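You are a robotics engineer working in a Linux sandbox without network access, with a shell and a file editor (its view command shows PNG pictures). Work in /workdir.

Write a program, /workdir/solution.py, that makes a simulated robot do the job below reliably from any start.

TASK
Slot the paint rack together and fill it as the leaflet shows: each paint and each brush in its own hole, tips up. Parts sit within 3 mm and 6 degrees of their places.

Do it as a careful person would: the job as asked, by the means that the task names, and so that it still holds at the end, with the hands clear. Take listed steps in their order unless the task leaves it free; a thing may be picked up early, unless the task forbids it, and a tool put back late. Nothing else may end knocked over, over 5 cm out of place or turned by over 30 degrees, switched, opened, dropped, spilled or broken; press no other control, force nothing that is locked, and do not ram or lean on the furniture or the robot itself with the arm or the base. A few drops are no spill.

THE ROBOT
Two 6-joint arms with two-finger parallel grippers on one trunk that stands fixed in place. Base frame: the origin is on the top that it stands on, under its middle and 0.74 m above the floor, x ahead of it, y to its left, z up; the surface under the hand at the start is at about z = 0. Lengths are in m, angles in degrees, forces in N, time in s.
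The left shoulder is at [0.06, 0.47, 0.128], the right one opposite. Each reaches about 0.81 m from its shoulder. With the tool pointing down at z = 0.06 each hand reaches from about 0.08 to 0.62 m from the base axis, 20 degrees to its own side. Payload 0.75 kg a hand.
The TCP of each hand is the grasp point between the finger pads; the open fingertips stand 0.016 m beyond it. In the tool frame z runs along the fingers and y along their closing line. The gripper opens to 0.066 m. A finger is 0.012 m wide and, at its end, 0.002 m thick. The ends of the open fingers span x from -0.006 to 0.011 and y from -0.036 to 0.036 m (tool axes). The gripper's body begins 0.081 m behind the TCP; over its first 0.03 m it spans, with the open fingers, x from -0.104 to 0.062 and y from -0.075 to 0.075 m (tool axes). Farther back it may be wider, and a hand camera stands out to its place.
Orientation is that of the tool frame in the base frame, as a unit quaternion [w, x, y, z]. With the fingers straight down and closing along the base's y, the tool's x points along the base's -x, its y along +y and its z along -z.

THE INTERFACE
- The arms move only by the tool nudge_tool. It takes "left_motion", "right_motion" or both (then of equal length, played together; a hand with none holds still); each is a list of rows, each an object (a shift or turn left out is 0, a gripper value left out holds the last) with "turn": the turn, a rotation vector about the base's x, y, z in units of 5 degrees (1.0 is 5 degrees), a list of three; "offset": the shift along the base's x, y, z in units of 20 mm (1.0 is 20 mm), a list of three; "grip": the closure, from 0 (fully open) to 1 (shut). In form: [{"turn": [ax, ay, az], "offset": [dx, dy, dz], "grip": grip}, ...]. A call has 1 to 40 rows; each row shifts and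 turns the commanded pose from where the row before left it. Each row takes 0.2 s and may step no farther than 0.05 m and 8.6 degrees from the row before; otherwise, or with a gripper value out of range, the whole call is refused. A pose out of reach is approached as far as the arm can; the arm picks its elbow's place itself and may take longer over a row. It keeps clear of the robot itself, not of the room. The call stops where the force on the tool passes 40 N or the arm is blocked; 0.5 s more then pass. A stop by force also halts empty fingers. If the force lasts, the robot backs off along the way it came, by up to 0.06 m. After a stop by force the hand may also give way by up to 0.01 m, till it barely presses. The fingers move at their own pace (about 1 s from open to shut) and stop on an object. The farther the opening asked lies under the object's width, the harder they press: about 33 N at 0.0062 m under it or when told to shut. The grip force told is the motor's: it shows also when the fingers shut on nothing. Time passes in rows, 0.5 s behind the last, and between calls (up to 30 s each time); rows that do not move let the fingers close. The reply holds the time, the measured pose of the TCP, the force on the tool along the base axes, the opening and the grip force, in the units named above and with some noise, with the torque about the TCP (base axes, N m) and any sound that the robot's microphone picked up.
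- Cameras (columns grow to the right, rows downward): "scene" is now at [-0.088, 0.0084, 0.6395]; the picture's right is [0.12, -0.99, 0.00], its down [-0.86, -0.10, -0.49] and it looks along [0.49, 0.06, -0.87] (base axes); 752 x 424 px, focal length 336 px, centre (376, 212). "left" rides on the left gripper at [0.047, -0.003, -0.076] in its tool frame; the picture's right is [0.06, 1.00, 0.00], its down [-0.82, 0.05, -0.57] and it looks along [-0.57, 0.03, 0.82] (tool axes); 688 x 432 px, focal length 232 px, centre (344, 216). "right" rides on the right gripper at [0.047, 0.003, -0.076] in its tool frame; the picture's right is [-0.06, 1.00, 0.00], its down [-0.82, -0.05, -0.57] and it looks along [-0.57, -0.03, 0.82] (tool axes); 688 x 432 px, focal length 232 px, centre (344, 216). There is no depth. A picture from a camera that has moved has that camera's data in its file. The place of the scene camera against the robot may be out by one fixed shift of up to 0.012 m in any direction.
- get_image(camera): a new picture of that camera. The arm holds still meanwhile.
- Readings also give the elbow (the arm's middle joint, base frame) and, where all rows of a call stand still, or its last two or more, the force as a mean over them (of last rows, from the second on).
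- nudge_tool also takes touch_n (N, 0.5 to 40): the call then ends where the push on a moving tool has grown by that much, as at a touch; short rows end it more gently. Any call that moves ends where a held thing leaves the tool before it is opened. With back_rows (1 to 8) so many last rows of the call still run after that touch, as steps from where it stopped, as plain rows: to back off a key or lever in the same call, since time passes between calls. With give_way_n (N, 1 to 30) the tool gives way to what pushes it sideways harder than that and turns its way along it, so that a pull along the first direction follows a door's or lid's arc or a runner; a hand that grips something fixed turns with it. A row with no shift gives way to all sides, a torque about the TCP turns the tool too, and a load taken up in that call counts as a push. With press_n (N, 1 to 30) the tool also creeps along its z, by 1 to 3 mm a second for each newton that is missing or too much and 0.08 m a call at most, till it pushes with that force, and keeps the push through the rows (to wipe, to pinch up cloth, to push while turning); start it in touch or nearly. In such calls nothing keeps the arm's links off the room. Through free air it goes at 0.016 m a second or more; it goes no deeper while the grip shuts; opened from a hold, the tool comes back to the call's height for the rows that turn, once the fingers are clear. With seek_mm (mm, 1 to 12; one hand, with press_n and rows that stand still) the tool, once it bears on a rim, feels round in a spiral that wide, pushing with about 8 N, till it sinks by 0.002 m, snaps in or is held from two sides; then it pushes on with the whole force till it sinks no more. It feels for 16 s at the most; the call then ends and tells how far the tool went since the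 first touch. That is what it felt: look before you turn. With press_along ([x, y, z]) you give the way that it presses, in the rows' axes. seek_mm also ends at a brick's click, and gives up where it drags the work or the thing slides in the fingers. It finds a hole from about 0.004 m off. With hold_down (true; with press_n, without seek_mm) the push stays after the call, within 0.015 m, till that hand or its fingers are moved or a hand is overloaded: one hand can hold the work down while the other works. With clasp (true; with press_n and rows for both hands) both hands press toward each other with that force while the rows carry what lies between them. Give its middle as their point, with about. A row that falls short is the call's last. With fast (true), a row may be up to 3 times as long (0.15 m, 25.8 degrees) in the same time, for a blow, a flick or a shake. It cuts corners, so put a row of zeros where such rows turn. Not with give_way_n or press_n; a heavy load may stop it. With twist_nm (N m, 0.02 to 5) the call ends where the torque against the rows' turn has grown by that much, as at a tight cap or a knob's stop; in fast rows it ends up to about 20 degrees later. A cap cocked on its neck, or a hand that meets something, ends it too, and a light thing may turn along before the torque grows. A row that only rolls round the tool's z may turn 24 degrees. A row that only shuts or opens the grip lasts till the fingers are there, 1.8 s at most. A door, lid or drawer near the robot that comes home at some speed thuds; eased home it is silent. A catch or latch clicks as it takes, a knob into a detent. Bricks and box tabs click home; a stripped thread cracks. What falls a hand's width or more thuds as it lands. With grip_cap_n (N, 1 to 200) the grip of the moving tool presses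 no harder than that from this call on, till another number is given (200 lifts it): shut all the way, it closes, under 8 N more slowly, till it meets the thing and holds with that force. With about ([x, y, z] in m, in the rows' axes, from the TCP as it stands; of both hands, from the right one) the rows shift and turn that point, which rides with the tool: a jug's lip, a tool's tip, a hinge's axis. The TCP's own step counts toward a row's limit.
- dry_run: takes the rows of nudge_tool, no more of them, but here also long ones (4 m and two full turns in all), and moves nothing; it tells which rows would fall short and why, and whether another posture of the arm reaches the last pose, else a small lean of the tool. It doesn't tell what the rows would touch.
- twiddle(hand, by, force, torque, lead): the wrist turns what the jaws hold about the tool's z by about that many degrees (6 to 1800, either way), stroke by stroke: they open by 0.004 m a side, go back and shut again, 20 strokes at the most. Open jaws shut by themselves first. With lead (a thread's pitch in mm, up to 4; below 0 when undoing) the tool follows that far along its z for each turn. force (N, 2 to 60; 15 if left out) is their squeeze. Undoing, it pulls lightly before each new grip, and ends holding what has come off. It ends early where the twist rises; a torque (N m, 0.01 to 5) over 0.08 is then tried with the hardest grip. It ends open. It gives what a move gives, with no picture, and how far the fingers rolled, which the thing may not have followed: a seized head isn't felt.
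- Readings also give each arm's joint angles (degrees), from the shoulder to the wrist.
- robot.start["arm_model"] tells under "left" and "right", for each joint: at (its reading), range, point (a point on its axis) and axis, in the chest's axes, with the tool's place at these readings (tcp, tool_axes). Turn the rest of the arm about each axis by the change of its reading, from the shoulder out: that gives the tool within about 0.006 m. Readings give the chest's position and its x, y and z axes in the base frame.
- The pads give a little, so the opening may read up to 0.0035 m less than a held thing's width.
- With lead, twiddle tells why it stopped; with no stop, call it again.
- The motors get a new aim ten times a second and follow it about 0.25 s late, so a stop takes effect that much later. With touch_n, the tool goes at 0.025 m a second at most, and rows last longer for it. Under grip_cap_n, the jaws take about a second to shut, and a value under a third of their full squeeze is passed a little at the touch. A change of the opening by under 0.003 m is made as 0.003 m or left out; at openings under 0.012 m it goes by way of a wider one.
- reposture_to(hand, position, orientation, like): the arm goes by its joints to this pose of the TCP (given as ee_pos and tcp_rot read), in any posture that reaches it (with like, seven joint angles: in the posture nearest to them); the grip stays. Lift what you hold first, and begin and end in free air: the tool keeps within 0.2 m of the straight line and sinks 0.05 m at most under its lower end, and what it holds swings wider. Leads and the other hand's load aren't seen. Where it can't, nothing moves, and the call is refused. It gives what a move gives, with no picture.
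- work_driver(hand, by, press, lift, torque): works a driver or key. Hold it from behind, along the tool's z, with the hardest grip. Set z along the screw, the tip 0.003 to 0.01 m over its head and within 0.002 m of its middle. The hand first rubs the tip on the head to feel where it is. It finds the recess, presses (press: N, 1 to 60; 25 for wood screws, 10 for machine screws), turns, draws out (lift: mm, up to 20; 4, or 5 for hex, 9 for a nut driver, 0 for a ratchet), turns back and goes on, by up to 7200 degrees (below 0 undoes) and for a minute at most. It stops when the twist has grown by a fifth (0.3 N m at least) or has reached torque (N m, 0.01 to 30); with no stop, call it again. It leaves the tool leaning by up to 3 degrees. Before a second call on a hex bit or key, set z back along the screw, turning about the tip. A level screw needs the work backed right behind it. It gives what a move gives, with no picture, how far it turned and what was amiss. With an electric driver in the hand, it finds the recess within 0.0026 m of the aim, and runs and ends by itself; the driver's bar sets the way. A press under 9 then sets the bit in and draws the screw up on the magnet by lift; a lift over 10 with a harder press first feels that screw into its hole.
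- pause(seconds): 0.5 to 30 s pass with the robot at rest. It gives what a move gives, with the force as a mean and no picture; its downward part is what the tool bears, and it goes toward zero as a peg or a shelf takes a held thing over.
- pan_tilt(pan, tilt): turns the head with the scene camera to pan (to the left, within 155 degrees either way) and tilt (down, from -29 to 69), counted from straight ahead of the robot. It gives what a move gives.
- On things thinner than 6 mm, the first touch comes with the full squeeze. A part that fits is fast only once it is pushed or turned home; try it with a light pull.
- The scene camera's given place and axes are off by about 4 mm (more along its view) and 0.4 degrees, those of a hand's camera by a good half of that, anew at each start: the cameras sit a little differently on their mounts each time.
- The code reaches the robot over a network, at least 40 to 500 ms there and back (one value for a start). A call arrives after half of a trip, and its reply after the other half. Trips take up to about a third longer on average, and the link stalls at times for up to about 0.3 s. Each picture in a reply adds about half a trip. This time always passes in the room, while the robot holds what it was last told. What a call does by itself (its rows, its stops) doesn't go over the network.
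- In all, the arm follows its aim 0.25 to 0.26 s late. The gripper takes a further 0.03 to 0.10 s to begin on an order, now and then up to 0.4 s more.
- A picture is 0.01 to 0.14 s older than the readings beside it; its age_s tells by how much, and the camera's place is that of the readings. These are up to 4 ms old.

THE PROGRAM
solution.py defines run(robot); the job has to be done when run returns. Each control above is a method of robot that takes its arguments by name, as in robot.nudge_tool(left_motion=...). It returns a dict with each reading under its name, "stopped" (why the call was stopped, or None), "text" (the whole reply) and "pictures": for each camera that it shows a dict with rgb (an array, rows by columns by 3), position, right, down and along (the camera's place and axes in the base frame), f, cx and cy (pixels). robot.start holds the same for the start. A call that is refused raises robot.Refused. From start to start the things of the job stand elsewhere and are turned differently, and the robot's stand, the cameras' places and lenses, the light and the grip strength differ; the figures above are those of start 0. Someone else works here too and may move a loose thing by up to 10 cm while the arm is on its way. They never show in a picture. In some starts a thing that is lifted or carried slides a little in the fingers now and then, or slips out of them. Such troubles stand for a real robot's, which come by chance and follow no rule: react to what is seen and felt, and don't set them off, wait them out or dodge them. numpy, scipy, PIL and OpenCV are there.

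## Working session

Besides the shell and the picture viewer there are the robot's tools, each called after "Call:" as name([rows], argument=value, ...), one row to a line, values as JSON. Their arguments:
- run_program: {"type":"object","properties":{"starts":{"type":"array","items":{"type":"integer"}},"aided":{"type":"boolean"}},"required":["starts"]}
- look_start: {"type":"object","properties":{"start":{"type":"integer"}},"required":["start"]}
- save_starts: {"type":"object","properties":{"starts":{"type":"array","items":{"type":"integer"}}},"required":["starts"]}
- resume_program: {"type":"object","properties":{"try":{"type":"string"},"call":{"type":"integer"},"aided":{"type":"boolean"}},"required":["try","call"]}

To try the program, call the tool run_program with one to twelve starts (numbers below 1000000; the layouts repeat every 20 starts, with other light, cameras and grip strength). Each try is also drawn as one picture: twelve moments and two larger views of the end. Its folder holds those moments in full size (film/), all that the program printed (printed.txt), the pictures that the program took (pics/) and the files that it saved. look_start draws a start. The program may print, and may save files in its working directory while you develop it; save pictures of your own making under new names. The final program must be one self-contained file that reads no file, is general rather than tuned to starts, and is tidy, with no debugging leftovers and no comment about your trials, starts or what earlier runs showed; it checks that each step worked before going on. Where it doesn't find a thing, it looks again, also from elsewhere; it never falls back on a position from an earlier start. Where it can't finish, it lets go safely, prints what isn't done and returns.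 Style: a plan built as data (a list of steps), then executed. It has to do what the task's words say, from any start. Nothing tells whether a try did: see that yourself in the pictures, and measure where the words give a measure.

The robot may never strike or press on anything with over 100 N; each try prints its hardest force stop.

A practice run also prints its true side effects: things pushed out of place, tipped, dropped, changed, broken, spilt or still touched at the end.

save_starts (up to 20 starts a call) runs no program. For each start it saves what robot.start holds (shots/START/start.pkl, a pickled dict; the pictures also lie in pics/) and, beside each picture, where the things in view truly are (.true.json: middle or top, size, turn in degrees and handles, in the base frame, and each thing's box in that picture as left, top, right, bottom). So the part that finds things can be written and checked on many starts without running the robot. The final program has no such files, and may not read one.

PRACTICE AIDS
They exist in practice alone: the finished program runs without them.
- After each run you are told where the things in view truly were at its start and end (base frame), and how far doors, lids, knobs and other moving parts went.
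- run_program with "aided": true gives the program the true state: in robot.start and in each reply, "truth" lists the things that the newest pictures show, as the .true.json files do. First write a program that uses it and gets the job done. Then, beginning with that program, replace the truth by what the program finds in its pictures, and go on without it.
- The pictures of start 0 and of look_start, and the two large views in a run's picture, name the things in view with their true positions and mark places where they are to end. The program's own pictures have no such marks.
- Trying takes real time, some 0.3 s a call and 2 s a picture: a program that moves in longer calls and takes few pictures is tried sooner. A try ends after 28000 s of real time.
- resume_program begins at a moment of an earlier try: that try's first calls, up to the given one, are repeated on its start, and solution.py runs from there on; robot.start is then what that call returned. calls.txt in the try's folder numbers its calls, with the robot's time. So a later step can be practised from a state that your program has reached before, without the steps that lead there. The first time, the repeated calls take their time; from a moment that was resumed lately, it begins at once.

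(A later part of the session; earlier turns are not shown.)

```bash
cd /workdir && cat src/40_room.py src/50_fit.py
```

```text
# ------------------------------------------------------------------------------------------------
# Solids: how near they come to each other, and what they hide
# ------------------------------------------------------------------------------------------------

FAR = 30 * MM
ARM_GUARD = 35 * MM  # the robot stops an arm that comes about this near to the other one's links
FINGERTIPS = np.array([4, 0, 14]) * MM


def finger_balls():
    """The finger on the tool's +y side, in mm, with the gripper shut."""
    heights = (-16, 0, 20, 28, 45, 60, 80)
    balls = []
    for height in (-15, -13, -10, -7, -3, 2, 8, 15, 23, 32, 42, 53, 66):
        inner = 0.085 * (height + 16)
        outer, low, high = (np.interp(height, heights, row) for row in (
            (2, 10, 19, 22, 26, 26, 26), (-1, -10, -20, -24, -27, -20, -20), (9, 13, 19, 21, 30, 20, 20)))
        radius = (outer - inner) / 2
        balls += [(x, inner + radius, -height, radius) for x in np.linspace(low + radius, high - radius, 4)]
    return np.array(balls)


FINGER = finger_balls() * MM
PALM = np.vstack([packed((-30, -77, -101), (26, 77, -74), 14), packed((-110, -27, -135), (-38, 27, -83), 20),
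                  [(52, 0, -81, 16), (35, 0, -95, 14), (-12, 0, -115, 28)]]) * MM
WRIST_BALLS = np.linspace((0, 0, -145, 42), (0, 0, -205, 42), 4) * MM
FOREARM_BALLS = np.linspace((0, 0, 0, 45), (0, 0, 250, 30), 11) * MM
UPPER_ARM_BALLS = packed((-20, -50, 130), (30, 50, 325), 25) * MM


def carry_balls(frame, balls):
    middles = carry(frame, balls[:, :3])
    return np.concatenate([middles, np.broadcast_to(balls[:, 3:], middles.shape[:-1] + (1,))], -1)


def hand_balls(opening):
    finger = FINGER + (0, opening / 2, 0, 0)
    return np.vstack([finger, finger * (1, -1, 1, 1), PALM])


def arm_parts(arm, joints, opening):
    """The frames of an arm's hand, wrist, forearm and upper arm, each with its balls."""
    upper, fore, tool = (arm.stand @ link for link in arm.links(joints + arm.zeros))
    return [(tool, hand_balls(opening)), (tool, WRIST_BALLS), (fore, FOREARM_BALLS), (upper, UPPER_ARM_BALLS)]


def arm_solids(arm, joints, opening, guard=ARM_GUARD):
    return [cluster("arm", balls + (0, 0, 0, margin), frame)
            for (frame, balls), margin in zip(arm_parts(arm, joints, opening), (0, guard, guard, guard))]


def cluster(name, balls, frame=np.eye(4)):
    return Thing(name, Shape(np.array(balls, float)), pose=frame)


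def block(name, low, high, frame=np.eye(4)):
    return Thing(name, Shape(None, np.array([[low, high]], float)), pose=frame)


def clearance(balls, solids):
    """For each set of balls in a stack, the least gap to the solids, up to FAR."""
    flat = balls.reshape(-1, 4)
    middles, radii = np.ascontiguousarray(flat[:, :3].T), flat[:, 3].copy()
    gaps = np.full(len(flat), FAR)
    for solid in solids:
        low, high = solid.shape.bounds
        back = inverse(solid.pose)
        local = back[:3, :3] @ middles + back[:3, 3:]
        outside = np.abs(local - (low + high)[:, None] / 2) - (high - low)[:, None] / 2
        near = np.flatnonzero(outside.max(0) - radii < gaps)
        points, shape = local.T[near], solid.shape
        if shape.boxes is not None:
            beyond = np.maximum(shape.boxes[:, 0] - points[:, None], points[:, None] - shape.boxes[:, 1])
            distance = length(np.maximum(beyond, 0)) + np.minimum(beyond.max(2), 0)
        else:
            distance = cdist(points, shape.balls[:, :3]) - shape.balls[:, 3]
        gaps[near] = np.minimum(gaps[near], distance.min(1) - radii[near])
    return gaps.reshape(balls.shape[:-1]).min(-1)


def hidden(points, eye, solids):
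    """Which of the points lie behind one of the solids, seen from the eye."""
    out = np.zeros(len(points), bool)
    if not len(points):
        return out
    centre = points.mean(0)
    sight, extent = eye - centre, length(points - centre).max()
    for solid in solids:
        low, high = solid.shape.bounds
        offset = carry(solid.pose, (low + high) / 2) - centre
        if length(offset - sight * np.clip(offset @ sight / (sight @ sight), 0, 1)) > extent + length(high - low) / 2:
            continue
        back, shape = inverse(solid.pose), solid.shape
        starts = carry(back, points)
        ways = carry(back, eye) - starts + 1e-9
        if shape.boxes is not None:
            walls = shape.boxes + np.array([[0.3], [-0.3]]) * MM
            times = (walls[:, :, :, None] - starts.T.copy()) / ways.T.copy()
            enter, leave = np.minimum(times[:, 0], times[:, 1]).max(1), np.maximum(times[:, 0], times[:, 1]).min(1)
            out |= (np.maximum(enter, 0) < np.minimum(leave, 1)).any(0)
        else:
            middles, reach, ways = shape.balls[:, :3], length(ways)[:, None], unit(ways)
            along = ways @ middles.T - (ways * starts).sum(1)[:, None]
            inside = cdist(starts, middles, "sqeuclidean") - along ** 2 < (shape.balls[:, 3] - 0.4 * MM) ** 2
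            out |= (inside & (along > 0) & (along < reach - shape.balls[:, 3])).any(1)
    return out


# ------------------------------------------------------------------------------------------------
# Measuring: a shape's edges are laid on the edges in the pictures
# ------------------------------------------------------------------------------------------------

COARSE = 4
WOODINESS = np.array([1.0, 0.2, -0.8])
BRIGHTNESS = np.ones(3) / 3
PALETTE = {
    "mat": [(69, 93, 124), (36, 53, 76), (115, 138, 165)],
    "wood": [(228, 209, 172), (135, 120, 96), (165, 128, 88)],
    "black": [(27, 30, 35), (21, 26, 36)],
    "grey": [(90, 94, 101), (64, 71, 86)],
    "white": [(200, 199, 196), (150, 158, 174)],
    "yellow": [(150, 122, 48)], "brown": [(80, 51, 38)], "green": [(57, 96, 47)],
    "orange": [(150, 72, 38)], "teal": [(34, 84, 86)],
}
GLARE = len(PALETTE)  # too bright to tell wood from white

# Kinds of edge: of a lit top face, of other wood against what lies behind it, between a board's face
# and its cut edge, of a round side, of a dark round side that mirrors the mat, and of a label.
TOP, OUTLINE, FOLD, ROUND, DARK, LABEL = range(6)
EDGE_WEIGHTS = np.array([1, 0.7, 0.3, 1, 1, 1])
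FULL_CONTRAST = np.array([0.14, 0.09, 0.06, 0.12, 0.09, 0.14])

GOOD_MATCH = 0.57   # the share of its edges by which a thing is found
LEAST_MATCH = 0.47  # and by which it is still there


def tints(colours):
    """Brightness and hue, each in units of how much it varies on one thing."""
    return np.log(np.add(colours, 10.0)) @ np.array([[0.8, 12, 0], [0.8, -12, -10], [0.8, 0, 10]])


class View:
    """A picture with its camera's true pose, and with how far off the robot is where it shows."""

    def __init__(self, picture, camera, robot_balls):
        self.camera, self.eye = camera, camera[:3, 3]
        self.focus, self.centre = picture["f"], np.array([picture["cx"], picture["cy"]]) - 0.5
        self.colours = cv2.GaussianBlur(picture["rgb"].astype(np.float32), (0, 0), 0.6)
        self.size = np.array(self.colours.shape[1::-1])
        v, u = np.mgrid[:self.size[1]:COARSE, :self.size[0]:COARSE] + COARSE / 2
        rays = unit(np.stack([u - self.centre[0], v - self.centre[1], 0 * u + self.focus], -1))
        middles = carry(inverse(camera), robot_balls[:, :3])
        distance, radii = length(middles), robot_balls[:, 3] + 3 * MM
        rim = np.sqrt(np.maximum(distance ** 2 - radii ** 2, 0))
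        self.robot_distance = np.full(u.shape, np.inf, np.float32)
        for ball in np.argsort(-rim):
            if rim[ball] > 0.8 * radii[ball]:
                self.robot_distance[rays @ middles[ball] > rim[ball]] = rim[ball] - 5 * MM
        self.layers = {}

    @cached_property
    def balance(self):
        """The gains that take out the camera's cast and the light's strength, from the mat's colour."""
        on_mat = self.colours[bluish(self.colours)]
        return PALETTE["mat"][0] / np.median(on_mat, 0) if len(on_mat) > 3000 else 1

    @cached_property
    def labels(self):
        """For each pixel, the number of the nearest colour in the palette."""
        flat = tints(self.colours.reshape(-1, 3) * self.balance)
        misfits = [cdist(tints(shades), flat).min(0) for shades in PALETTE.values()]
        nearest = np.argmin(misfits, 0).reshape(self.colours.shape[:2])
        return np.where(self.colours[..., 0] > 244, GLARE, nearest).astype(np.int8)

    def pixels(self, points):
        local = carry(inverse(self.camera), points)
        return local[..., :2] / np.maximum(local[..., 2:], 1e-4) * self.focus + self.centre

    def shows(self, points):
        pixels = self.pixels(points)
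        inside = ((pixels > 4) & (pixels < self.size - 5)).all(-1)
        u, v = (pixels * inside[:, None] / COARSE).astype(int).T
        return inside & (length(points - self.eye) < self.robot_distance[v, u])

    def read(self, image, points):
        u, v = np.clip(self.pixels(points) + 0.5, 0, self.size - 1).astype(int).T
        return image[v, u]

    def sample(self, pixels):
        return cv2.remap(self.colours, pixels.astype(np.float32), None, cv2.INTER_CUBIC,
                         borderMode=cv2.BORDER_REPLICATE)


def outline_of_round(shape, eye):
    """Heights, radii, bearings and slopes of the places where the eye's rays graze a round shape."""
    off_axis, bearing = length(eye[:2]), np.arctan2(eye[1], eye[0])
    z, radius, slope = np.tile(shape.profile[::int(length(eye) / max(off_axis, MM))], (2, 1)).T
    cosine = (radius - np.tan(slope) * (eye[2] - z)) / max(off_axis, MM)
    angle = bearing + np.repeat([1, -1], len(z) // 2) * np.arccos(np.clip(cosine, -1, 1))
    on_sides = np.c_[z, radius, angle, slope][np.abs(cosine) < 1]
    z, radius, angle, below, above = shape.creases.T
    slope = np.arctan((radius - off_axis * np.cos(angle - bearing)) / (eye[2] - z))
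    return np.vstack([on_sides, np.c_[z, radius, angle, slope][(below < slope) & (slope < above)]]).T


def rim_edges(thing, eye):
    points, along, facing = np.moveaxis(thing.shape.rims, 1, 0)
    rays = unit(eye - points)
    slant, cut_shows = (rays * facing).sum(1), (rays * np.cross(along, facing)).sum(1) > 0.25
    face_shows, faces_up = slant > 0.1, facing @ thing.pose[2, :3] > 0.7
    across = unit(np.cross(along, rays)) * np.where(face_shows, 1, -1)[:, None]
    if thing.shape is BOTTLE:
        kinds, kept = np.full(len(points), LABEL), (slant > 0.3) & (thing.colour != "white")
    else:
        kinds = np.select([face_shows & faces_up, face_shows & cut_shows], [TOP, FOLD], OUTLINE)
        kept = face_shows | cut_shows
    return points[kept], across[kept], kinds[kept]


def round_edges(thing, eye):
    z, radius, angle, slope = outline_of_round(thing.shape, eye)
    outward = np.c_[np.cos(angle), np.sin(angle)]
    points, across = np.c_[outward * radius[:, None], z], unit(np.c_[outward, np.tan(slope)])
    kept = ~hidden(points + 0.2 * unit(points - eye), eye, [thing.at(np.eye(4))])
    return points[kept], across[kept], np.full(kept.sum(), DARK if thing.colour in ("black", "teal") else ROUND)


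def edges_of(thing, eye):
    """Points on a thing's edges as seen from the eye, the ways out across them, and their kinds."""
    eye = carry(inverse(thing.pose), eye)
    edges = [find(thing, eye) for find, data in ((rim_edges, thing.shape.rims), (round_edges, thing.shape.profile))
             if data is not None]
    points, across, kinds = map(np.concatenate, zip(*edges))
    return carry(thing.pose, points), across @ thing.pose[:3, :3].T, kinds


def all_edges_of(thing, eye):
    """The same for a thing with all that sits in it, and with weights; panels have play in their slots."""
    edges = []
    for piece in thing.pieces:
        points, across, kinds = edges_of(piece, eye)
        trust = 0.4 if piece is not thing and piece.shape in (*PANELS, BRUSH) else 1
        edges.append((points, across, kinds, trust * EDGE_WEIGHTS[kinds]))
    return map(np.concatenate, zip(*edges))


def sharpness(thing, camera, others):
    """How much a hand's camera in that pose would tell of the thing's pose."""
    points, across, _, weights = (values[::3] for values in all_edges_of(thing, camera[:3, 3]))
    x, y, depth = carry(inverse(camera), points).T
    kept = (np.abs(x) < 1.3 * depth) & (y > -0.88 * depth) & (y < -0.2 * depth)
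    kept[kept] = ~hidden(points[kept], camera[:3, 3], others)
    slopes = (np.c_[across, np.cross(points - thing.pose[:3, 3], across) / 0.05] * (weights / depth)[:, None])[kept]
    return np.linalg.slogdet(np.eye(6) + 0.1 * slopes.T @ slopes)[1]


def steps_across(view, pixels, normals, kinds, reach):
    """For each pixel on lines across the expected edges: how well a step of colour there suits, and
    where exactly it lies."""
    offsets = np.arange(-reach - 3, reach + 4)
    strips = view.sample(pixels[:, None] + offsets[:, None] * normals[:, None])
    steepness = length(strips[:, 3:-1] - strips[:, 1:-3])
    before, here, after = steepness[:, :-2], steepness[:, 1:-1], steepness[:, 2:]
    places = offsets[3:-3] + (after - before) / np.maximum(4 * here - 2 * before - 2 * after, 1e-3)
    inner, outer = (strips[:, :-6] + strips[:, 1:-5]) / 2, (strips[:, 5:-1] + strips[:, 6:]) / 2
    step, kinds = inner - outer, kinds[:, None]
    contrast = np.minimum(length(step), 1.5 * here) / ((inner + outer) @ BRIGHTNESS + 60)
    wood_inside, wood_outside = (side[..., 0] > 0.88 * side[..., 2] - 3 for side in (inner, outer))
    top = wood_inside * np.where(step @ WOODINESS > 0, 1, 0.5 * (inner @ BRIGHTNESS > 0.5 * (outer @ BRIGHTNESS)))
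    off_mat, lighter = inner[..., 2] < 1.22 * inner[..., :2].max(-1) + 8, step @ BRIGHTNESS > 0
    dark = ~lighter & ((inner * view.balance)[..., 2] < 0.7 * PALETTE["mat"][0][2])
    suits = np.choose(kinds, [top, wood_inside * (1 - 0.4 * wood_outside), wood_inside & wood_outside,
                              off_mat, off_mat | dark, lighter])
    return (here >= before) * (here > after) * suits * np.clip(contrast / FULL_CONTRAST[kinds] - 0.3, 0, 1), places


def edge_evidence(thing, views, others, pivot, spread, widest):
    """How the expected edges move with the thing's pose, and the steps of colour beside them."""
    lines = []
    for view in views:
        points, across, kinds, weights = all_edges_of(thing, view.eye)
        kept = np.flatnonzero(view.shows(points))
        stride = 1 + len(kept) * len(views) // 2500
        kept = kept[::stride]
        kept = kept[~hidden(points[kept], view.eye, thing.pieces + others)]
        if len(kept) > 5:
            points, across = points[kept], across[kept]
            normals = (across @ view.camera[:3, :3])[:, :2]
            scale = view.focus / ((points - view.eye) @ view.camera[:3, 2]) / length(normals)
            across = across @ pivot[:3, :3]
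            slopes = np.c_[across, np.cross(carry(inverse(pivot), points), across)] * scale[:, None] * spread
            lines.append((slopes, stride * weights[kept], view, view.pixels(points), unit(normals), kinds[kept]))
    if not lines:
        return None
    slopes = np.vstack([line[0] for line in lines])
    reach = int(np.clip(2.5 * np.percentile(length(slopes), 90), 3, widest))
    suits, places = map(np.vstack, zip(*(steps_across(*line[2:], reach) for line in lines)))
    return slopes, suits, places, np.concatenate([line[1] for line in lines])


def likeliest_change(slopes, suits, weights):
    """Searches ever more narrowly for the change of pose that brings most edges onto steps."""
    random = np.random.default_rng(0)
    some = random.permutation(len(slopes))[:500]
    slopes, suits, weights = slopes[some], np.pad(suits[some], ((0, 0), (1, 1))), weights[some]
    middle, scatter, width = np.zeros(6), np.eye(6), suits.shape[1]
    for _ in range(10):
        blur = np.clip(0.25 * np.sqrt(((slopes @ scatter) * slopes).sum(1).mean()), 0.7, 4)
        table = cv2.GaussianBlur(cv2.dilate(suits, np.ones((1, 2 * int(blur) + 1))), (6 * int(blur) + 5, 1), blur)
        trials = random.multivariate_normal(middle, scatter, 400, method="cholesky")
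        columns = np.clip(trials @ slopes.T + width / 2, 0, width - 1).astype(int)
        merit = table.take(columns + width * np.arange(len(slopes))) @ weights
        best = trials[np.argsort(-merit * (1 - 0.005 * (trials ** 2).sum(1)))[:25]]
        middle, scatter = best.mean(0), 0.9 * np.cov(best.T) + 0.2 * scatter
    return middle


def share_found(there, ways, weights):
    """The share of the edges that are there. The direction in which it is least counts extra, since a
    board that has been shifted along its length still shows its long edges."""
    overall = there @ weights / (weights.sum() + 5)
    found, expected = ((ways.T * each) @ ways for each in (there * weights, weights))
    least = np.linalg.eigvals(np.linalg.solve(expected + 5 * np.eye(3), found + 5 * overall * np.eye(3))).real.min()
    return (overall + least) / 2


@dataclass
class Fit:
    pose: np.ndarray
    match: float  # the share of the expected edges that are there
    edges: float  # how many edge points were in sight


def fit(thing, views, others, pivot, spread):
    """Fits a thing's pose. `spread` tells how far (mm, degrees) it may be from where it is expected,
    along and about the axes of the frame `pivot`; `others` may hide it."""
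    spread = np.multiply(spread, UNITS)
    total, change = np.zeros(6), np.eye(4)
    for searched in (1, 0.35, 0, 0):
        evidence = edge_evidence(thing.at(change @ thing.pose), views, others, change @ pivot,
                                 spread * (searched or 1), 45 if searched else 3)
        if evidence is None:
            return Fit(thing.pose, 0, 0)
        slopes, suits, places, weights = evidence
        step = searched * likeliest_change(slopes, suits, weights) if searched else np.zeros(6)
        for tolerance in () if searched else (1.5, 1.0, 0.7, 0.7):
            misses = places - (slopes @ step)[:, None]
            merits = suits / (1 + (misses / tolerance) ** 2) ** 2
            nearest = np.arange(len(slopes)), merits.argmax(1)
            weighted = slopes.T * merits[nearest] * weights
            step += np.linalg.solve(weighted @ slopes + np.eye(6), weighted @ misses[nearest] - total - step)
        total += step
        change = change @ pivot @ displaced(np.eye(4), step * spread) @ inverse(pivot)
    there = ((suits > 0.25) & (np.abs(places - (slopes @ step)[:, None]) < 1)).any(1)
    return Fit(change @ thing.pose, share_found(there, unit(slopes[:, :3]), weights), weights.sum())


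def fit_widely(thing, views, others, pivot, spread, changes):
    """The best of the fits that set out from each of the changes of pose, given in the pivot's frame."""
    def merit(found):
        distance, angle = apart(pivot, found.pose @ inverse(thing.pose) @ pivot)
        return found.match - min(0.012 * distance / MM + 0.008 * angle / DEG, 0.12)

    return max((fit(thing.at(pivot @ change @ inverse(pivot) @ thing.pose), views, others, pivot, spread)
                for change in changes), key=merit)
```

```bash
cd /workdir && cat src/60_find.py src/70_rig.py
```

```text
# ------------------------------------------------------------------------------------------------
# Finding: where the views agree on a thing's colour, its outline is tried
# ------------------------------------------------------------------------------------------------

CELL = 3 * MM
MAP_X, MAP_Y = np.arange(-0.16, 0.78, CELL), np.arange(-0.7, 0.66, CELL)
UPRIGHT = np.eye(4)

# How each shape may rest on the table, and at which heights (mm) its colour then shows.
PLATE_STANCES = [(shift(z=z * MM), (z + 5,)) for z in (0, 7, 14)]
STANCES = {
    LEAFLET: [(UPRIGHT, (5,))],
    BASE: [(UPRIGHT, (11,))],
    HOLDER: [(UPRIGHT, (24,))],
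    BRUSH_STAND: [(UPRIGHT, (19, 38))],
    RISER: [(UPRIGHT, (29,)), (shift(z=20 * MM) @ spin(0, 90 * DEG), (39,))],
    UPPER_PLATE: PLATE_STANCES,
    LOWER_PLATE: PLATE_STANCES,
    SIDE_PANEL: [(shift(z=3 * MM) @ spin(1, turn * DEG), (5,)) for turn in (90, -90)],
    BACK_PANEL: [(shift(z=3 * MM) @ spin(0, 90 * DEG), (5,))],
    BOTTLE: [(UPRIGHT, (38, 60)), (shift(z=12 * MM) @ spin(1, 90 * DEG), (12,))],
    BRUSH: [(shift(z=2.5 * MM) @ spin(1, 88 * DEG), (5,))],
}


def colour_map(views, colour, height):
    """For each cell of a level layer, the share of the views that show that colour there."""
    votes, voters = np.zeros((2, len(MAP_X), len(MAP_Y)), np.float32)
    for view in views:
        if height not in view.layers:
            points = np.stack(np.meshgrid(MAP_X, MAP_Y, height * MM, indexing="ij"), -1).reshape(-1, 3)
            steep = length(points - view.eye) < 2.2 * (view.eye[2] - height * MM)
            labels = np.where(view.shows(points) & steep, view.read(view.labels, points), np.int8(-1))
            view.layers[height] = labels.reshape(votes.shape)
        votes += view.layers[height] == list(PALETTE).index(colour)
        votes += (view.layers[height] == GLARE) & (colour in ("wood", "white"))
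        voters += view.layers[height] >= 0
    return votes / (voters + 0.2)


def likely_poses(thing, views, stance, heights):
    """Poses, the best first, in which the thing would cover its colour and not be ringed by it."""
    posed = thing.at(pose(-thing.at(stance).middle * (1, 1, 0)) @ stance)
    cells = int(length(np.subtract(*thing.shape.bounds)) / 2 / CELL) + 5
    offsets = np.arange(-cells, cells + 1) * CELL
    any_way_round = thing.shape.profile is not None and stance is UPRIGHT
    headings = np.zeros(1) if any_way_round else np.arange(0, 360 if thing.shape is SIDE_PANEL else 180, 6)
    scores = np.zeros((len(headings), len(MAP_X), len(MAP_Y)), np.float32)
    for height in heights:
        probes = np.stack(np.meshgrid(offsets, offsets, height * MM, 0, indexing="ij"), -1)[:, :, 0]
        gaps = clearance(probes, [posed])
        inside, ring = gaps < 0, (gaps > 3 * MM) & (gaps < 12 * MM)
        pattern = (inside / inside.sum() - 0.8 * ring / ring.sum()) / len(heights)
        layer = colour_map(views, thing.colour, height)
        for score, heading in zip(scores, headings):
            turn = cv2.getRotationMatrix2D((cells, cells), float(heading), 1)
            score += cv2.filter2D(layer, -1, cv2.warpAffine(pattern, turn, pattern.shape), borderType=0)
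    best = scores.max(0)
    peaks = np.argwhere((best == cv2.dilate(best, np.ones((11, 11)))) & (best > 0.17))
    return [(best[i, j], on_table(MAP_X[i], MAP_Y[j], headings[scores[:, i, j].argmax()] * DEG) @ posed.pose)
            for i, j in sorted(peaks, key=lambda peak: -best[tuple(peak)])]


def refine(thing, views, others, scale=1.0):
    """Fits a resting thing from a rough pose, as far as it is free to lie otherwise."""
    if thing.shape in PLATES:
        pivot, spread = thing.pose, (3, 3, 2, 6, 2.5, 2)
    elif thing.shape in (*PANELS, BRUSH) and thing.pose[2, 2] > 0.7:
        pivot, spread = thing.pose, (1.5, 1.5, 0.3, 1, 1, 0.5)
    else:
        pivot, spread = pose(thing.middle), (3, 3, 0.2, 0.1, 0.1, 2)
    middles = thing.balls[:, :3]
    nearest = sorted(views, key=lambda view: length(view.eye - thing.middle) / (view.shows(middles).mean() + 0.01))
    return fit(thing, nearest[:6], others, pivot, np.multiply(spread, scale))


def lookalikes(thing):
    """What else a rough outline of the thing could be."""
    def turned_about(axis, angle):
        return thing.at(pose(thing.middle, turn_matrix(axis * angle * DEG)) @ pose(-thing.middle) @ thing.pose)

    if thing.shape in PLATES:
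        return [Thing(thing.name, shape, pose=thing.pose) for shape in PLATES]
    if thing.shape is RISER:
        return [thing, turned_about(thing.pose[:3, 0], 180)]
    if thing.shape is HOLDER:
        return [Thing(thing.name, FULL_HOLDER, pose=turned_about(Z, angle).pose) for angle in (0, 90)]
    if thing.shape.profile is None:
        return [thing, turned_about(Z, 180)]
    if thing.pose[2, 2] > 0.7:
        return [thing]
    return [each.at(each.pose @ shift(z=along * MM))
            for each in (thing, turned_about(Z, 180)) for along in (-10, -5, 0, 5, 10)]


def best_pose(thing, rough_poses, views, others):
    """The rough pose, refined, that the pictures bear out best; None if they bear out none."""
    best, most = None, 0
    for score, rough in sorted(rough_poses, key=lambda entry: -entry[0]):
        if np.sqrt(score) < most:
            break
        fits = [(refine(each.at(refine(each, views, others, 2).pose), views, others), each.shape)
                for each in lookalikes(thing.at(rough))]
        found, shape = max(fits, key=lambda entry: entry[0].edges * (entry[0].match - 0.5))
        merit = found.match * np.sqrt(score)
        if (shape.rims is thing.shape.rims and found.match > GOOD_MATCH and found.edges > 40 and merit > most
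                and not covered(thing.at(found.pose), others)):
            best, most = found.pose, merit
    return best


def search(thing, homes, views, others):
    """Looks for a thing in the poses where it belongs, then lying about on the table."""
    def free(rough_poses):
        return list(itertools.islice((rough for rough in rough_poses if not covered(thing.at(rough[1]), others)), 4))

    at_home = best_pose(thing, free((1, home) for home in homes), views, others)
    if at_home is not None:
        return at_home
    return best_pose(thing, [rough for stance in STANCES[thing.shape]
                             for rough in free(likely_poses(thing, views, *stance))], views, others)


def covered(thing, solids):
    """Whether a good part of the thing would lie in the solids."""
    return (clearance(thing.balls[:, None], solids) < -4 * MM).mean() > 0.4


def tint_of(thing, views, others):
    points = carry(thing.pose, np.outer((0.4, 0.48, 0.56, 0.72), Z) * thing.shape.bounds[1][2])
    seen = [view.read(view.colours, points[view.shows(points) & ~hidden(points, view.eye, others)]) * view.balance
            for view in views]
    return np.median(tints(np.vstack([*seen, PALETTE[thing.colour][0]])), 0)


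def sort_by_colour(things, views, solids):
    """Shares out the poses found among things of one shape so that the colours agree best."""
    found = [thing for thing in things if thing.pose is not None]
    seen = [tint_of(thing, views, [solid for solid in solids if solid is not thing]) for thing in found]
    misfits = cdist(np.reshape(seen, (-1, 3)), tints([PALETTE[thing.colour][0] for thing in things])) ** 2
    poses = {things[j]: found[i].pose for i, j in zip(*linear_sum_assignment(misfits))}
    for thing in things:
        thing.pose = poses.get(thing)


# ------------------------------------------------------------------------------------------------
# The rig: moves the arms clear of what is known to be in the room, and takes pictures
# ------------------------------------------------------------------------------------------------

TRAVEL_GAP = 18 * MM
EMPTY_BELOW = 2.5 * MM
PARKED = np.array([15, -10, 85, 0, 100, 15]) * DEG
JOINT_COST = np.array([1, 1, 0.8, 0.5, 0.5, 0.25])


def pointing(yaw, pitch=0.0, roll=0.0):
    """The tool's axes with its camera looking toward `yaw` and its fingers raised that way by `pitch`."""
    return spin(2, yaw) @ spin(1, np.negative(pitch)) @ spin(0, roll) @ FINGERS_DOWN


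def cheapest_way(costs, start, goal, surcharge, tries):
    """The best chain of a graph's nodes, or None. What a leg costs beyond its estimate is worked out
    only once it is part of the best chain so far."""
    examined = set()
    for _ in range(tries):
        before = dijkstra(costs, indices=start, return_predecessors=True)[1]
        if before[goal] < 0:
            break
        way = [goal]
        while way[0] != start:
            way.insert(0, before[way[0]])
        fresh = [leg for leg in zip(way, way[1:]) if leg not in examined]
        if not fresh:
            return way
        for leg in sorted(fresh, key=lambda leg: start not in leg and goal not in leg):
            examined.add(leg)
            costs[leg] += surcharge(*leg)
            if costs[leg] == np.inf:
                break
    return None


class Rig:
    def __init__(self, robot):
        self.robot = robot
        self.mat = Mat(robot.start["pictures"].values())
        self.arms = [Arm(side, robot.start) for side in ("left", "right")]
        self.random = np.random.default_rng(0)
        self.things = []
        self.table = block("table", (-2, -2, -1), (2, 2, 0))
        self.walls = [block("wall", (-2, 0.57, -1), (2, 2, 2)), block("wall", (0.66, -2, -1), (2, 2, 2))]
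        self.trunk = [cluster("pole", [(0, 0, -0.035, 0.068), *np.linspace((0, 0, 0, 0.03), (0, 0, 0.15, 0.03), 7),
                                       *np.linspace((0, 0, 0.05, 0.03), (-0.11, 0, 0.58, 0.03), 22)])]
        for arm in self.arms:
            plate = [(*spot, 10, 14) for spot in circle(0, 0, 31) * 6]
            turret = [(0, 0, z, 72) for z in (20, 50, 80, 110)] + [(x, 0, 25, 55) for x in (-90, -125, -160)]
            self.trunk.append(cluster("stand", np.array(plate + turret) * MM, shift(*arm.shoulder[:2])))

    def other(self, arm):
        return self.arms[arm is self.arms[0]]

    def holding(self, thing):
        return next((arm for arm in self.arms if arm.held is thing), None)

    def solids(self, without=()):
        return [piece for thing in self.things if thing.pose is not None and thing not in without
                for piece in thing.pieces]

    def surroundings(self, arm, without=()):
        other = self.other(arm)
        return (self.solids((*without, arm.held)) + self.trunk + self.walls + [self.table]
                + arm_solids(other, other.joints, other.opening))

    @staticmethod
    def gaps(arm, joints, opening, solids, load=None):
        """For each of the postures, how near the arm comes to the solids and to itself;
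        `load` is balls in the tool's frame."""
        (tool, hand), wrist, *links = arm_parts(arm, joints, opening)
        hand = hand if load is None else np.vstack([hand, load])
        gaps = clearance(np.concatenate([carry_balls(*part) for part in [(tool, hand), wrist] + links], -2), solids)
        for frame, balls in links:
            outer_balls = carry_balls(inverse(frame) @ tool, hand[2 * len(FINGER):])
            gaps = np.minimum(gaps, clearance(outer_balls, [cluster("arm", balls)]) + 10 * MM)
        return np.where(arm.within_range(joints), gaps, -1)

    # ---- moving ----

    def take_readings(self, reply):
        for arm in self.arms:
            arm.take_readings(reply)
        for arm in self.arms:
            if arm.held and arm.opening < EMPTY_BELOW:
                lost, arm.held.pose, arm.held = arm.held, None, None
                raise Setback(f"the {lost.name} slipped out of the fingers")
            if arm.held:
                arm.held.pose = arm.tool @ arm.in_hand

    def send(self, arm, aims, opening=None):
        """Leads the arm's aim through the given joint angles."""
        poses = arm.read_pose(np.vstack([arm.aim, aims]))
        rows = [{"offset": (step[:3] / (20 * MM)).tolist(), "turn": (step[3:] / (5 * DEG)).tolist()}
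                for step in np.round(difference(poses[:-1], poses[1:]), 9)]
        if opening is not None:
            rows[0]["grip"] = float(max(1 - opening / FULL_OPENING, 0))
        for first in range(0, len(rows), 40):
            try:
                reply = self.robot.nudge_tool(**{arm.side + "_motion": rows[first:first + 40]})
            except self.robot.Refused as refusal:
                raise Setback(f"the {arm.side} arm refused to move: {refusal}") from None
            stopped = reply["stopped"] or "commanded pose is now" in reply["text"]
            arm.aim = aims[first:first + 40][-1]
            if stopped:
                arm.take_readings(reply)
                arm.aim, arm.aim_known = arm.joints, False
            self.take_readings(reply)
            if stopped:
                raise Setback(f"the {arm.side} arm stopped: {reply['stopped'] or 'it fell short'}")

    def anchor(self, arm):
        """Makes the arm's aim known again; needs free air."""
        aim = arm.joints + arm.dead_band(arm.joints).mean(0)
        place = arm.read_pose(aim)
        turn = np.roll(Rotation.from_matrix(place[:3, :3]).as_quat(), 1)
        try:
            reply = self.robot.reposture_to(hand=arm.side, position=place[:3, 3].tolist(),
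                                            orientation=turn.tolist(), like=np.insert(aim / DEG, 2, 0).tolist())
        except self.robot.Refused:
            return
        arm.aim, arm.aim_known = aim, True
        self.take_readings(reply)

    def follow(self, arm, postures, opening=None):
        self.send(arm, arm.aims_along(postures), opening)

    def line(self, arm, tool, step=8 * MM):
        postures = arm.joints_for(straight(arm.tool, tool, step))
        if not arm.within_range(postures, slack=6 * DEG).all():
            raise Setback(f"the {arm.side} arm can't go straight there")
        self.follow(arm, postures)

    def settle(self, arm, goal, carried, tolerance, tries=8):
        """Steers a frame carried by the tool to its goal; `tolerance` is in mm and degrees."""
        tolerance = np.multiply(tolerance, UNITS)
        for _ in range(tries):
            if (np.abs(difference(arm.tool @ carried, goal)) < tolerance).all():
                return
            self.send(arm, [arm.aim_toward(goal, carried, tolerance / 2.5)])

    def find_way(self, arm, goal, opening):
        """Postures that lead to the goal, each in a straight line of the joints from the one before."""
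        solids, ends = self.surroundings(arm), np.array([arm.joints, goal])
        inside = np.clip(ends, JOINT_LOW + 1e-6, JOINT_HIGH - 1e-6)
        end_gaps = self.gaps(arm, inside, opening, solids, arm.load)

        def clear(postures):
            from_ends = length((postures[:, None] - inside) * JOINT_COST)
            needed = np.minimum(TRAVEL_GAP, (end_gaps - 1.5 * MM + 0.06 * from_ends).min(1))
            return self.gaps(arm, postures, opening, solids, arm.load) > needed

        def leg_clear(first, last):
            return clear(np.linspace(first, last, int(length((last - first) * JOINT_COST) / (2 * DEG)) + 2)).all()

        if leg_clear(*inside):
            return ends
        raised = [arm.joints_for(shift(z=z) @ arm.tool_at(inside)) for z in (0.04, 0.08, 0.13, 0.19)]
        blends = np.clip(self.random.uniform(-0.4, 1.4, (160, 1)) + self.random.normal(0, 0.2, (160, 6)), 0, 1)
        scatter = self.random.normal((0, -14, 0, 0, 0, 0), (12, 12, 15, 12, 15, 20), (160, 6)) * DEG
        stops = np.vstack([*raised, PARKED, ends[0] + blends * (goal - ends[0]) + scatter])
        stops = np.vstack([inside, stops[clear(stops)]])
        way = cheapest_way(cdist(stops * JOINT_COST, stops * JOINT_COST) + 0.1, 0, 1,
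                           lambda i, j: 0 if leg_clear(stops[i], stops[j]) else np.inf, 200)
        return way and np.vstack([ends[0], stops[way[1:]]])

    def travel(self, arm, goal, opening=None):
        """Takes the arm to a posture, round whatever is in the way."""
        widest = max(arm.opening, opening or 0)
        way = self.find_way(arm, goal, widest)
        if way is None and goal is not PARKED and not self.other(arm).held:
            self.park(self.other(arm))
            way = self.find_way(arm, goal, widest)
        if way is None:
            raise Setback(f"no clear way for the {arm.side} arm")
        postures = []
        for first, last in zip(way, way[1:]):
            tools = arm.tool_at(np.linspace(first, last, 21))
            distance, angle = apart(tools[:-1], tools[1:])
            rows = int(20 * max(distance.max() / (24 * MM), angle.max() / (4.6 * DEG))) + 3
            postures += list(first + (1 - np.cos(np.arange(1, rows + 1) / rows * np.pi))[:, None] / 2 * (last - first))
        self.follow(arm, postures, opening)
        if goal is PARKED or not arm.aim_known:
            self.anchor(arm)

    def park(self, arm):
        if length(arm.joints - PARKED) > 5 * DEG:
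            self.travel(arm, PARKED)

    def relax(self, arm):
        self.send(arm, [arm.joints + arm.dead_band(arm.joints).mean(0)])

    def grip(self, arm, opening):
        self.send(arm, [arm.aim], opening)

    # ---- looking ----

    def look(self, *arms):
        """Views from these hands' cameras, once the arms are at rest; None stands for the scene camera."""
        self.take_readings(self.robot.pause(seconds=0.5))
        return [self.view_from(arm) for arm in arms]

    def view_from(self, arm):
        name = arm.side if arm else "scene"
        picture = self.robot.get_image(camera=name)["pictures"][name]
        expected = arm.tool @ arm.mount if arm else reported_pose(picture)
        camera = self.mat.locate(picture, expected)
        if arm:
            if camera is not None and (len(arm.sightings) < 5 or apart(camera, expected)[0] < 4 * MM):
                arm.calibrate(arm.joints, camera)
            camera = arm.tool @ arm.mount
        robot = self.trunk + [part for each in self.arms for part in arm_solids(each, each.joints, each.opening, 0)]
        return View(picture, expected if camera is None else camera, np.vstack([part.balls for part in robot]))

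    def viewpoints(self, arm, things, solids):
        """Postures from which the hand's camera would see all the things well, the best first."""
        solids = solids + [piece for thing in things for piece in thing.pieces]
        yaw, pitch, distance = np.array(list(itertools.product(
            np.arange(-180, 180, 20) * DEG, np.array([-5, 15, 35, 55]) * DEG, (0.15, 0.2, 0.28)))).T
        tools = pointing(yaw, pitch)
        sight = carry(arm.mount, distance[:, None] * unit(np.array([0, -0.45, 1])))
        tools[:, :3, 3] = things[0].middle - np.einsum("nij,nj->ni", tools[:, :3, :3], sight)
        postures = arm.joints_for(tools)
        postures = postures[arm.within_range(postures, slack=-4 * DEG)]
        postures = postures[self.gaps(arm, postures, FULL_OPENING, solids) > 25 * MM]
        screens = [solid for solid in solids if solid is not self.table and solid not in self.walls]
        merits = [sum(sharpness(thing, arm.tool_at(joints) @ arm.mount, screens) for thing in things)
                  - 0.5 * length((joints - arm.joints) * JOINT_COST) for joints in postures]
        return postures[np.argsort(merits)[::-1]]
```

```bash
cd /workdir && cat src/75_lookout.py src/80_grasp.py src/85_route.py
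```

```text
# ------------------------------------------------------------------------------------------------
# Keeping track of where everything is
# ------------------------------------------------------------------------------------------------

# The left hand's tour, mirrored for the right: x, y, z (m), yaw, pitch, roll (degrees).
TOUR = [(0.29, 0.16, 0.24, -45, 15, 10), (0.2, 0.16, 0.22, 10, 10, 0), (0.18, 0.17, 0.22, -130, -10, -15),
        (0.24, 0.28, 0.22, -185, 0, 0), (0.33, 0.32, 0.22, -100, -20, 10), (0.44, 0.38, 0.24, 0, 0, 0),
        (0.36, 0.34, 0.25, 50, -20, 0)]


class Lookout(Rig):
    def __init__(self, robot, parts):
        super().__init__(robot)
        self.base, self.holder = Thing("base", BASE), Thing("holder", HOLDER)
        self.leaflet, self.brush_stand = Thing("leaflet", LEAFLET, "white"), Thing("brush stand", BRUSH_STAND)
        self.things = [self.leaflet, self.base, self.holder, self.brush_stand]
        self.things += sorted(parts, key=lambda part: part.shape is not BACK_PANEL)
        self.walls += [block("not yet seen", (-1, -0.38, 0), (1, 0.38, 0.15)),
                       block("not yet seen", (0.47, -0.26, 0), (1, 0.26, 0.27))]
        self.off_the_mat, self.bare_mat, self.strayed = [], None, []

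    def tour(self, arm):
        views, mirror = [], -arm.sign
        for x, y, z, *angles in TOUR:
            joints = arm.joints_for(shift(x, mirror * y, z) @ pointing(*np.multiply(angles, (mirror, 1, mirror)) * DEG))
            if self.gaps(arm, joints, FULL_OPENING, self.surroundings(arm)) > TRAVEL_GAP:
                self.travel(arm, joints, FULL_OPENING)
                views += self.look(arm)
        self.park(arm)
        return views

    def overview(self):
        for arm in self.arms:
            self.park(arm)
        return self.look(*self.arms, None)

    def first_survey(self):
        """Calibrates the arms and finds the room's bounds and all things, from above all that stands there."""
        self.robot.pan_tilt(pan=0, tilt=60)
        for arm in self.arms:
            self.anchor(arm)
        views = self.look(*self.arms)
        self.park(self.arms[1])
        views += self.tour(self.arms[0]) + self.tour(self.arms[1]) + self.overview()
        self.find_bounds(views)
        self.identify(views)

    def find_bounds(self, views):
        self.bare_mat = colour_map(views, "mat", 0) > 0.3
        near, far = MAP_X[self.bare_mat.mean(1) > 0.15][[0, -1]]
        right, left = MAP_Y[self.bare_mat.mean(0) > 0.15][[0, -1]]
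        self.walls = [block("wall", (-2, left, -1), (2, 2, 2)), block("wall", (far, -2, -1), (2, 2, 2)),
                      block("next table", (-2, -2, -1), (2, right - 0.04, 0.3))]
        self.off_the_mat = [block("edge", (-2, -2, -1), (near, 2, 0.1)), block("edge", (-2, -2, -1), (2, right, 0.1))]

    def homes(self, thing):
        """The poses in which the thing would stand in the holder or the brush stand."""
        if thing.shape in PANELS and self.holder.pose is not None:
            turn = 90 * DEG * (thing.shape is SIDE_PANEL)
            return [self.holder.pose @ on_table(0, y * MM, turn, 5 * MM) for y in HOLDER_SLOTS]
        if thing.shape is BRUSH and self.brush_stand.pose is not None:
            return [self.brush_stand.pose @ shift(y=y * MM) for y in (-26, 26)]
        return []

    def identify(self, views):
        """Searches the views for all things whose place is not known."""
        missing = self.missing()
        for thing in missing:
            others = self.solids() + self.trunk + self.walls + self.off_the_mat
            thing.pose = search(thing, self.homes(thing), views, others)
        for shape in {thing.shape for thing in missing} & {BOTTLE, BRUSH}:
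            sort_by_colour([thing for thing in missing if thing.shape is shape], views, self.solids())

    def missing(self):
        return [thing for thing in self.things if thing.pose is None]

    def review(self, views):
        """Forgets the place of each thing that has turned out to be gone, and returns those things."""
        gone, self.strayed = self.strayed, []
        for thing in self.things:
            if thing.pose is not None and not self.holding(thing):
                found = refine(thing, views, self.solids([thing]))
                if found.edges > 40 and found.match < LEAST_MATCH - 0.05:
                    gone.append(thing)
                elif found.match > 0.7 and apart(thing.pose, found.pose)[0] > 4 * MM:
                    thing.pose = found.pose
        for thing in gone:
            thing.pose = None
        return gone

    def take_stock(self, *needed):
        """Looks over the table, and looks again from all round for what is not where it was."""
        views = self.overview()
        if self.review(views) or any(thing.pose is None for thing in needed):
            for arm in self.arms:
                views += [] if arm.held else self.tour(arm)
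            self.review(views)
            self.identify(views)
        for thing in needed:
            if thing.pose is None:
                raise Setback(f"the {thing.name} is nowhere to be seen")

    def measure(self, thing, views):
        """Measures a resting thing from close by."""
        found = refine(thing, views, self.solids([thing]))
        if found.match > LEAST_MATCH:
            thing.pose = found.pose
        elif found.edges > 25:
            self.strayed.append(thing)
            raise Setback(f"the {thing.name} is not where it was")

    def check_rack(self):
        """A last look, with the hands clear, at all that has been put into the rack."""
        views = self.overview()
        self.measure(self.base, views)
        solids = self.solids()
        for piece in solids:
            if piece.name in [rider.name for rider in self.base.riders]:
                found = refine(piece, views, [solid for solid in solids if solid is not piece], 0.5)
                if found.edges > 25 and found.match < LEAST_MATCH - 0.1:
                    print(f"Not done: the {piece.name} can't be seen in its place any more.")

    def go_and_see(self, arm, things, solids):
        for joints in self.viewpoints(arm, things, solids)[:3]:
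            if self.find_way(arm, joints, FULL_OPENING) is not None:
                return self.travel(arm, joints, FULL_OPENING)
        raise Setback("there is no place to see it from")


# ------------------------------------------------------------------------------------------------
# Grasps
# ------------------------------------------------------------------------------------------------

APPROACH = 55 * MM
LIFT = 55 * MM
OPEN_TO_LEAVE = 8 * MM


@dataclass(eq=False)
class Grasp:
    tool: np.ndarray  # the tool's pose in the thing's frame
    width: float
    opening: float    # of the fingers as they come
    cost: float = 0.0


def grasps(width, spots, yaws, leans, cost=0.0, sides=(UPRIGHT,), play=14):
    """Grasps with the fingertips at the spots (mm), from above or from other sides."""
    return [Grasp(pose(np.multiply(spot, MM)) @ side @ pointing(yaw * DEG, lean * DEG) @ pose(-FINGERTIPS),
                  width * MM, (width + play) * MM, cost + abs(lean) / 30)
            for spot, side, yaw, lean in itertools.product(spots, sides, yaws, sorted({*leans, *np.negative(leans)}))]


ACROSS, ALONG, ALL_ROUND = (0, 180), (90, 270), range(0, 360, 30)
FRONT_AND_BACK, LEFT_AND_RIGHT = (spin(axis, np.array([90, -90]) * DEG) for axis in (0, 1))
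PLATE_GRASPS = (grasps(14, [(0, 0, 3)], ALONG, (0, 8, 16, 24), play=16)
                + grasps(44, [(0, 0, 3)], ACROSS, (0, 10, 20, 30, 45), 1)
                + grasps(44, [(-30, 0, 3.5), (30, 0, 3.5)], ACROSS, (0, 10, 20, 30, 45), 2)
                + grasps(44, [(-60, 0, 3.5), (60, 0, 3.5)], ACROSS, (0, 20, 40), 4))
GRASPS = {
    RISER: (grasps(40, [(0, 0, 16)], ACROSS, (0, 15, 30, 45))
            + grasps(40, [(-35, 0, 16), (35, 0, 16)], ACROSS, (0, 25, 50), 2)),
    SIDE_PANEL: (grasps(6, [(0, 6, 50)], ALONG, (0, 10, 20, 30, 40, 50))
                 + grasps(6, [(0, 30, 52), (0, -22, 27)], ALONG, (0, 15, 30, 45, 60), 0.7)
                 + grasps(48.6, [(0, -31, 24.3)], ALONG, (0, 20, 40), 1, LEFT_AND_RIGHT)),
    BACK_PANEL: (grasps(6, [(0, 0, 72)], ACROSS, (0, 10, 20, 30, 40))
                 + grasps(6, [(-35, 0, 78), (35, 0, 78)], ACROSS, (0, 25, 45), 2)),
    UPPER_PLATE: PLATE_GRASPS,
    LOWER_PLATE: PLATE_GRASPS,
    BOTTLE: (grasps(16.8, [(0, 0, 60)], ALL_ROUND, (0, 15, 30, 45, 60))
             + grasps(24, [(0, 0, 30)], ALL_ROUND, (50, 90), 1)),
    BRUSH: (grasps(10.4, [(0, 0, 92)], ALL_ROUND, (0, 15, 30, 45, 60))
            + grasps(7, [(0, 0, 56)], ALL_ROUND, (60, 100), 1)),
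}


def awkwardness(joints):
    """Grows as the arm is stretched or folded, or its wrist straightened or rolled; endless out of reach."""
    elbow, roll, bend = np.moveaxis(joints[..., 2:5], -1, 0) / DEG
    strain = (np.maximum(55 - elbow, 0) / 15 + np.maximum(44 - elbow, 0) / 2 + np.maximum(elbow - 135, 0) / 20
              + np.maximum(35 - bend, 0) / 10 + np.abs(roll) / 90)
    return np.where(Arm.within_range(joints), strain, np.inf)


def reaching(tool, rise):
    """The tool's poses as it comes to a grasp and as it goes up from there."""
    parts = np.linspace(0, 1, 4)[:, None] * Z
    return np.concatenate([tool[..., None, :, :] @ pose(-APPROACH * parts),
                           pose(rise * parts[1:]) @ tool[..., None, :, :]], -3)


def fit_together(first, second):
    """Whether two hands can hold a thing at once with these grasps, and come and go."""
    def hand(grasp):
        balls = np.vstack([hand_balls(grasp.opening), WRIST_BALLS + (0, 0, 0, ARM_GUARD / 2)])
        balls[:, 3] += 0.07 * length(balls[:, :3] - FINGERTIPS)
        return balls

    return all(clearance(carry_balls(reaching(moving.tool, 0)[:4], hand(moving)),
                         [cluster("hand", hand(still), still.tool)]).min() > 6 * MM
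               for moving, still in ((first, second), (second, first)))


# ------------------------------------------------------------------------------------------------
# Routes: which hand takes a thing and how, and whether it has to pass it on or put it down on the way
# ------------------------------------------------------------------------------------------------

HAND_OVER_COST = 3
STANDS_ALONE = (RISER, *PLATES, BOTTLE)
MEETINGS = np.array([shift(x, y, z) @ spin(2, yaw * DEG) @ spin(1, pitch * DEG) @ spin(0, roll * DEG)
                     for x, y, z, yaw, pitch, roll in itertools.product(
                         (0.2, 0.27, 0.34), (-0.08, 0, 0.08), (0.16, 0.22, 0.29),
                         (-25, 0, 25), (20, 0, -30, -60), (-25, 0, 25))])


@dataclass(eq=False)
class Hold:
    arm: Arm
    grasp: Grasp
    end: np.ndarray = None  # the pose that it brings the thing to
    in_the_air: bool = False


class Planner(Lookout):
    def __init__(self, robot, parts):
        super().__init__(robot, parts)
        self.failed_grasps = []

    def grasp_cost(self, thing, grasp):
        """A grasp costs more if one like it has failed on this thing."""
        return 0.01 + grasp.cost + sum(
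            2 + 2 * (failed is grasp) for tried, failed in self.failed_grasps if tried is thing
            and failed.width == grasp.width and length(carry(failed.tool - grasp.tool, FINGERTIPS)) < 5 * MM)

    def crowding(self, arm, tool, rise, opening, thing):
        """What it costs that the arm comes near other things at this grasp."""
        solids = self.solids([thing]) + self.trunk + [self.table.at(shift(z=-4 * MM))]
        postures = arm.joints_for(reaching(tool, rise))
        gap = min(self.gaps(arm, postures, opening, solids).min(),
                  self.gaps(arm, postures, opening, self.walls).min() - 5 * MM)
        return np.inf if gap < 1 * MM else max(0, 1 - gap / (12 * MM)) ** 2 * 2

    def meeting(self, thing, giver, taker):
        """A pose in the air at which the thing can go from one hold to the other, or None."""
        if not fit_together(giver.grasp, taker.grasp):
            return None
        left, right = sorted((giver, taker), key=lambda hold: hold.arm.sign)
        tools = np.array([left.grasp.tool, right.grasp.tool])
        leftward = unit(tools[1, :3, 2] - tools[0, :3, 2])
        ahead = unit(np.cross(tools[:, :3, 2].sum(0) + 0.01 * tools[0, :3, 0], leftward))
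        between = pose(carry(tools, FINGERTIPS).mean(0), np.c_[ahead, leftward, np.cross(ahead, leftward)])
        places = MEETINGS @ inverse(between)
        postures = np.array([hold.arm.joints_for(reaching(places @ hold.grasp.tool, 0)[:, [0, 3]])
                             for hold in (left, right)])
        costs = awkwardness(postures).sum((0, 2)) + 8 * places[:, 2, 3] - 2 * places[:, 2, 2]
        best = np.argsort(costs)[:min(80, np.isfinite(costs).sum())]
        solids = self.solids([thing]) + self.trunk + self.walls + [self.table]
        for index in best:
            if clearance(carry_balls(places[index], thing.shape.balls), solids) > 25 * MM and all(
                    self.gaps(hold.arm, joints, hold.grasp.opening, solids).min() > 25 * MM
                    for hold, joints in zip((left, right), postures[:, index])):
                return places[index]
        return None

    def free_places(self, thing):
        """Upright poses for the thing on the bare mat, clear of everything else; the handiest first."""
        places = np.array([on_table(x, y, heading * DEG) for x, y, heading in itertools.product(
            np.arange(0, 0.46, 0.045), np.arange(-0.36, 0.37, 0.045), range(0, 360, 45))])
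        places = places[np.argsort(length(places[:, :2, 3] - (0.2, 0)), kind="stable")]
        balls = carry_balls(places, thing.shape.balls)
        cells = ((balls[..., :2] - (MAP_X[0], MAP_Y[0])) / CELL).astype(int)
        room = cv2.distanceTransform(self.bare_mat.astype(np.uint8), cv2.DIST_L2, 3) * CELL
        bare = (room[cells[..., 0], cells[..., 1]] > balls[..., 3] + 8 * MM).all(1)
        return places[bare][clearance(balls[bare], self.solids([thing]) + self.trunk) > 25 * MM][:160]

    def route(self, thing, ends, rise):
        """The holds that bring the thing from where it is down into one of the end poses, or None."""
        holds = self.route_by((), thing, ends, rise)
        if holds is None and thing.shape in STANDS_ALONE:
            holds = self.route_by(self.free_places(thing), thing, ends, rise)
        return holds

    def route_by(self, places, thing, ends, rise):
        """The best route that changes holds at these places or, given none, in the air."""
        holder = self.holding(thing)
        holds = [Hold(arm, grasp) for arm in self.arms for grasp in GRASPS[thing.shape]
                 if clearance(carry_balls(grasp.tool, PALM), [thing.at(UPRIGHT)]) > 4 * MM]
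        if holder:
            holds.append(Hold(holder, Grasp(inverse(holder.in_hand), holder.opening, holder.opening + OPEN_TO_LEAVE)))
        tools, signs = np.array([hold.grasp.tool for hold in holds]), np.array([hold.arm.sign for hold in holds])
        own_costs = np.array([self.grasp_cost(thing, hold.grasp) for hold in holds])
        start, goal, known, reached = len(holds), len(holds) + 1, {}, {}
        resting = dict(enumerate(places, goal + 1)) | {start: thing.pose}

        def strain(frames, height):
            costs = np.zeros((len(holds), len(frames)))
            for arm in self.arms:
                own = signs == arm.sign
                costs[own] = awkwardness(arm.joints_for(reaching(frames @ tools[own, None], height))).mean(-1)
            return costs

        def best_end(index):
            hold, least = holds[index], np.inf
            for cost, end in sorted(zip(ending[index], ends), key=lambda option: option[0]):
                if cost < least:
                    tool = end @ hold.grasp.tool
                    key = (hold.arm.side, *np.round(tool[:3].ravel(), 3))
                    if key not in known:
                        known[key] = self.crowding(hold.arm, tool, rise, hold.grasp.width + OPEN_TO_LEAVE, thing)
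                    if cost + known[key] < least:
                        least, reached[index, goal] = cost + known[key], end
            return least

        def surcharge(first, second):
            if second == goal:
                return best_end(first) - ending[first].min()
            if first == start and holder:
                return 0
            if max(first, second) in resting:
                hold = holds[min(first, second)]
                place = reached[first, second] = resting[max(first, second)]
                return self.crowding(hold.arm, place @ hold.grasp.tool, LIFT, hold.grasp.opening, thing)
            reached[first, second] = self.meeting(thing, holds[first], holds[second])
            return np.inf if reached[first, second] is None else 0

        ending, likeness = strain(ends, rise), tools[:, :3, 2] @ tools[:, :3, 2].T
        costs = np.full((goal + 1 + len(places),) * 2, np.inf)
        costs[:start, goal] = ending.min(1) + own_costs / 4
        if holder:
            costs[start, start - 1] = 1
        else:
            costs[start, :start] = strain(thing.pose[None], LIFT)[:, 0] / 2 + own_costs
        if len(places):
            costs[:start, goal + 1:] = strain(places, LIFT) + own_costs[:, None] + 1
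            costs[goal + 1:, :start] = costs[:start, goal + 1:].T
        else:
            costs[:start, :start] = np.where((signs[:, None] != signs) & (likeness < 0.8),
                                             HAND_OVER_COST + 2 * np.maximum(likeness, 0) + own_costs, np.inf)
        way = cheapest_way(costs, start, goal, surcharge, 3000)
        return way and [Hold(holds[i].arm, holds[i].grasp, reached[i, j], j < start)
                        for i, j in zip(way[1:], way[2:]) if i < start]
```

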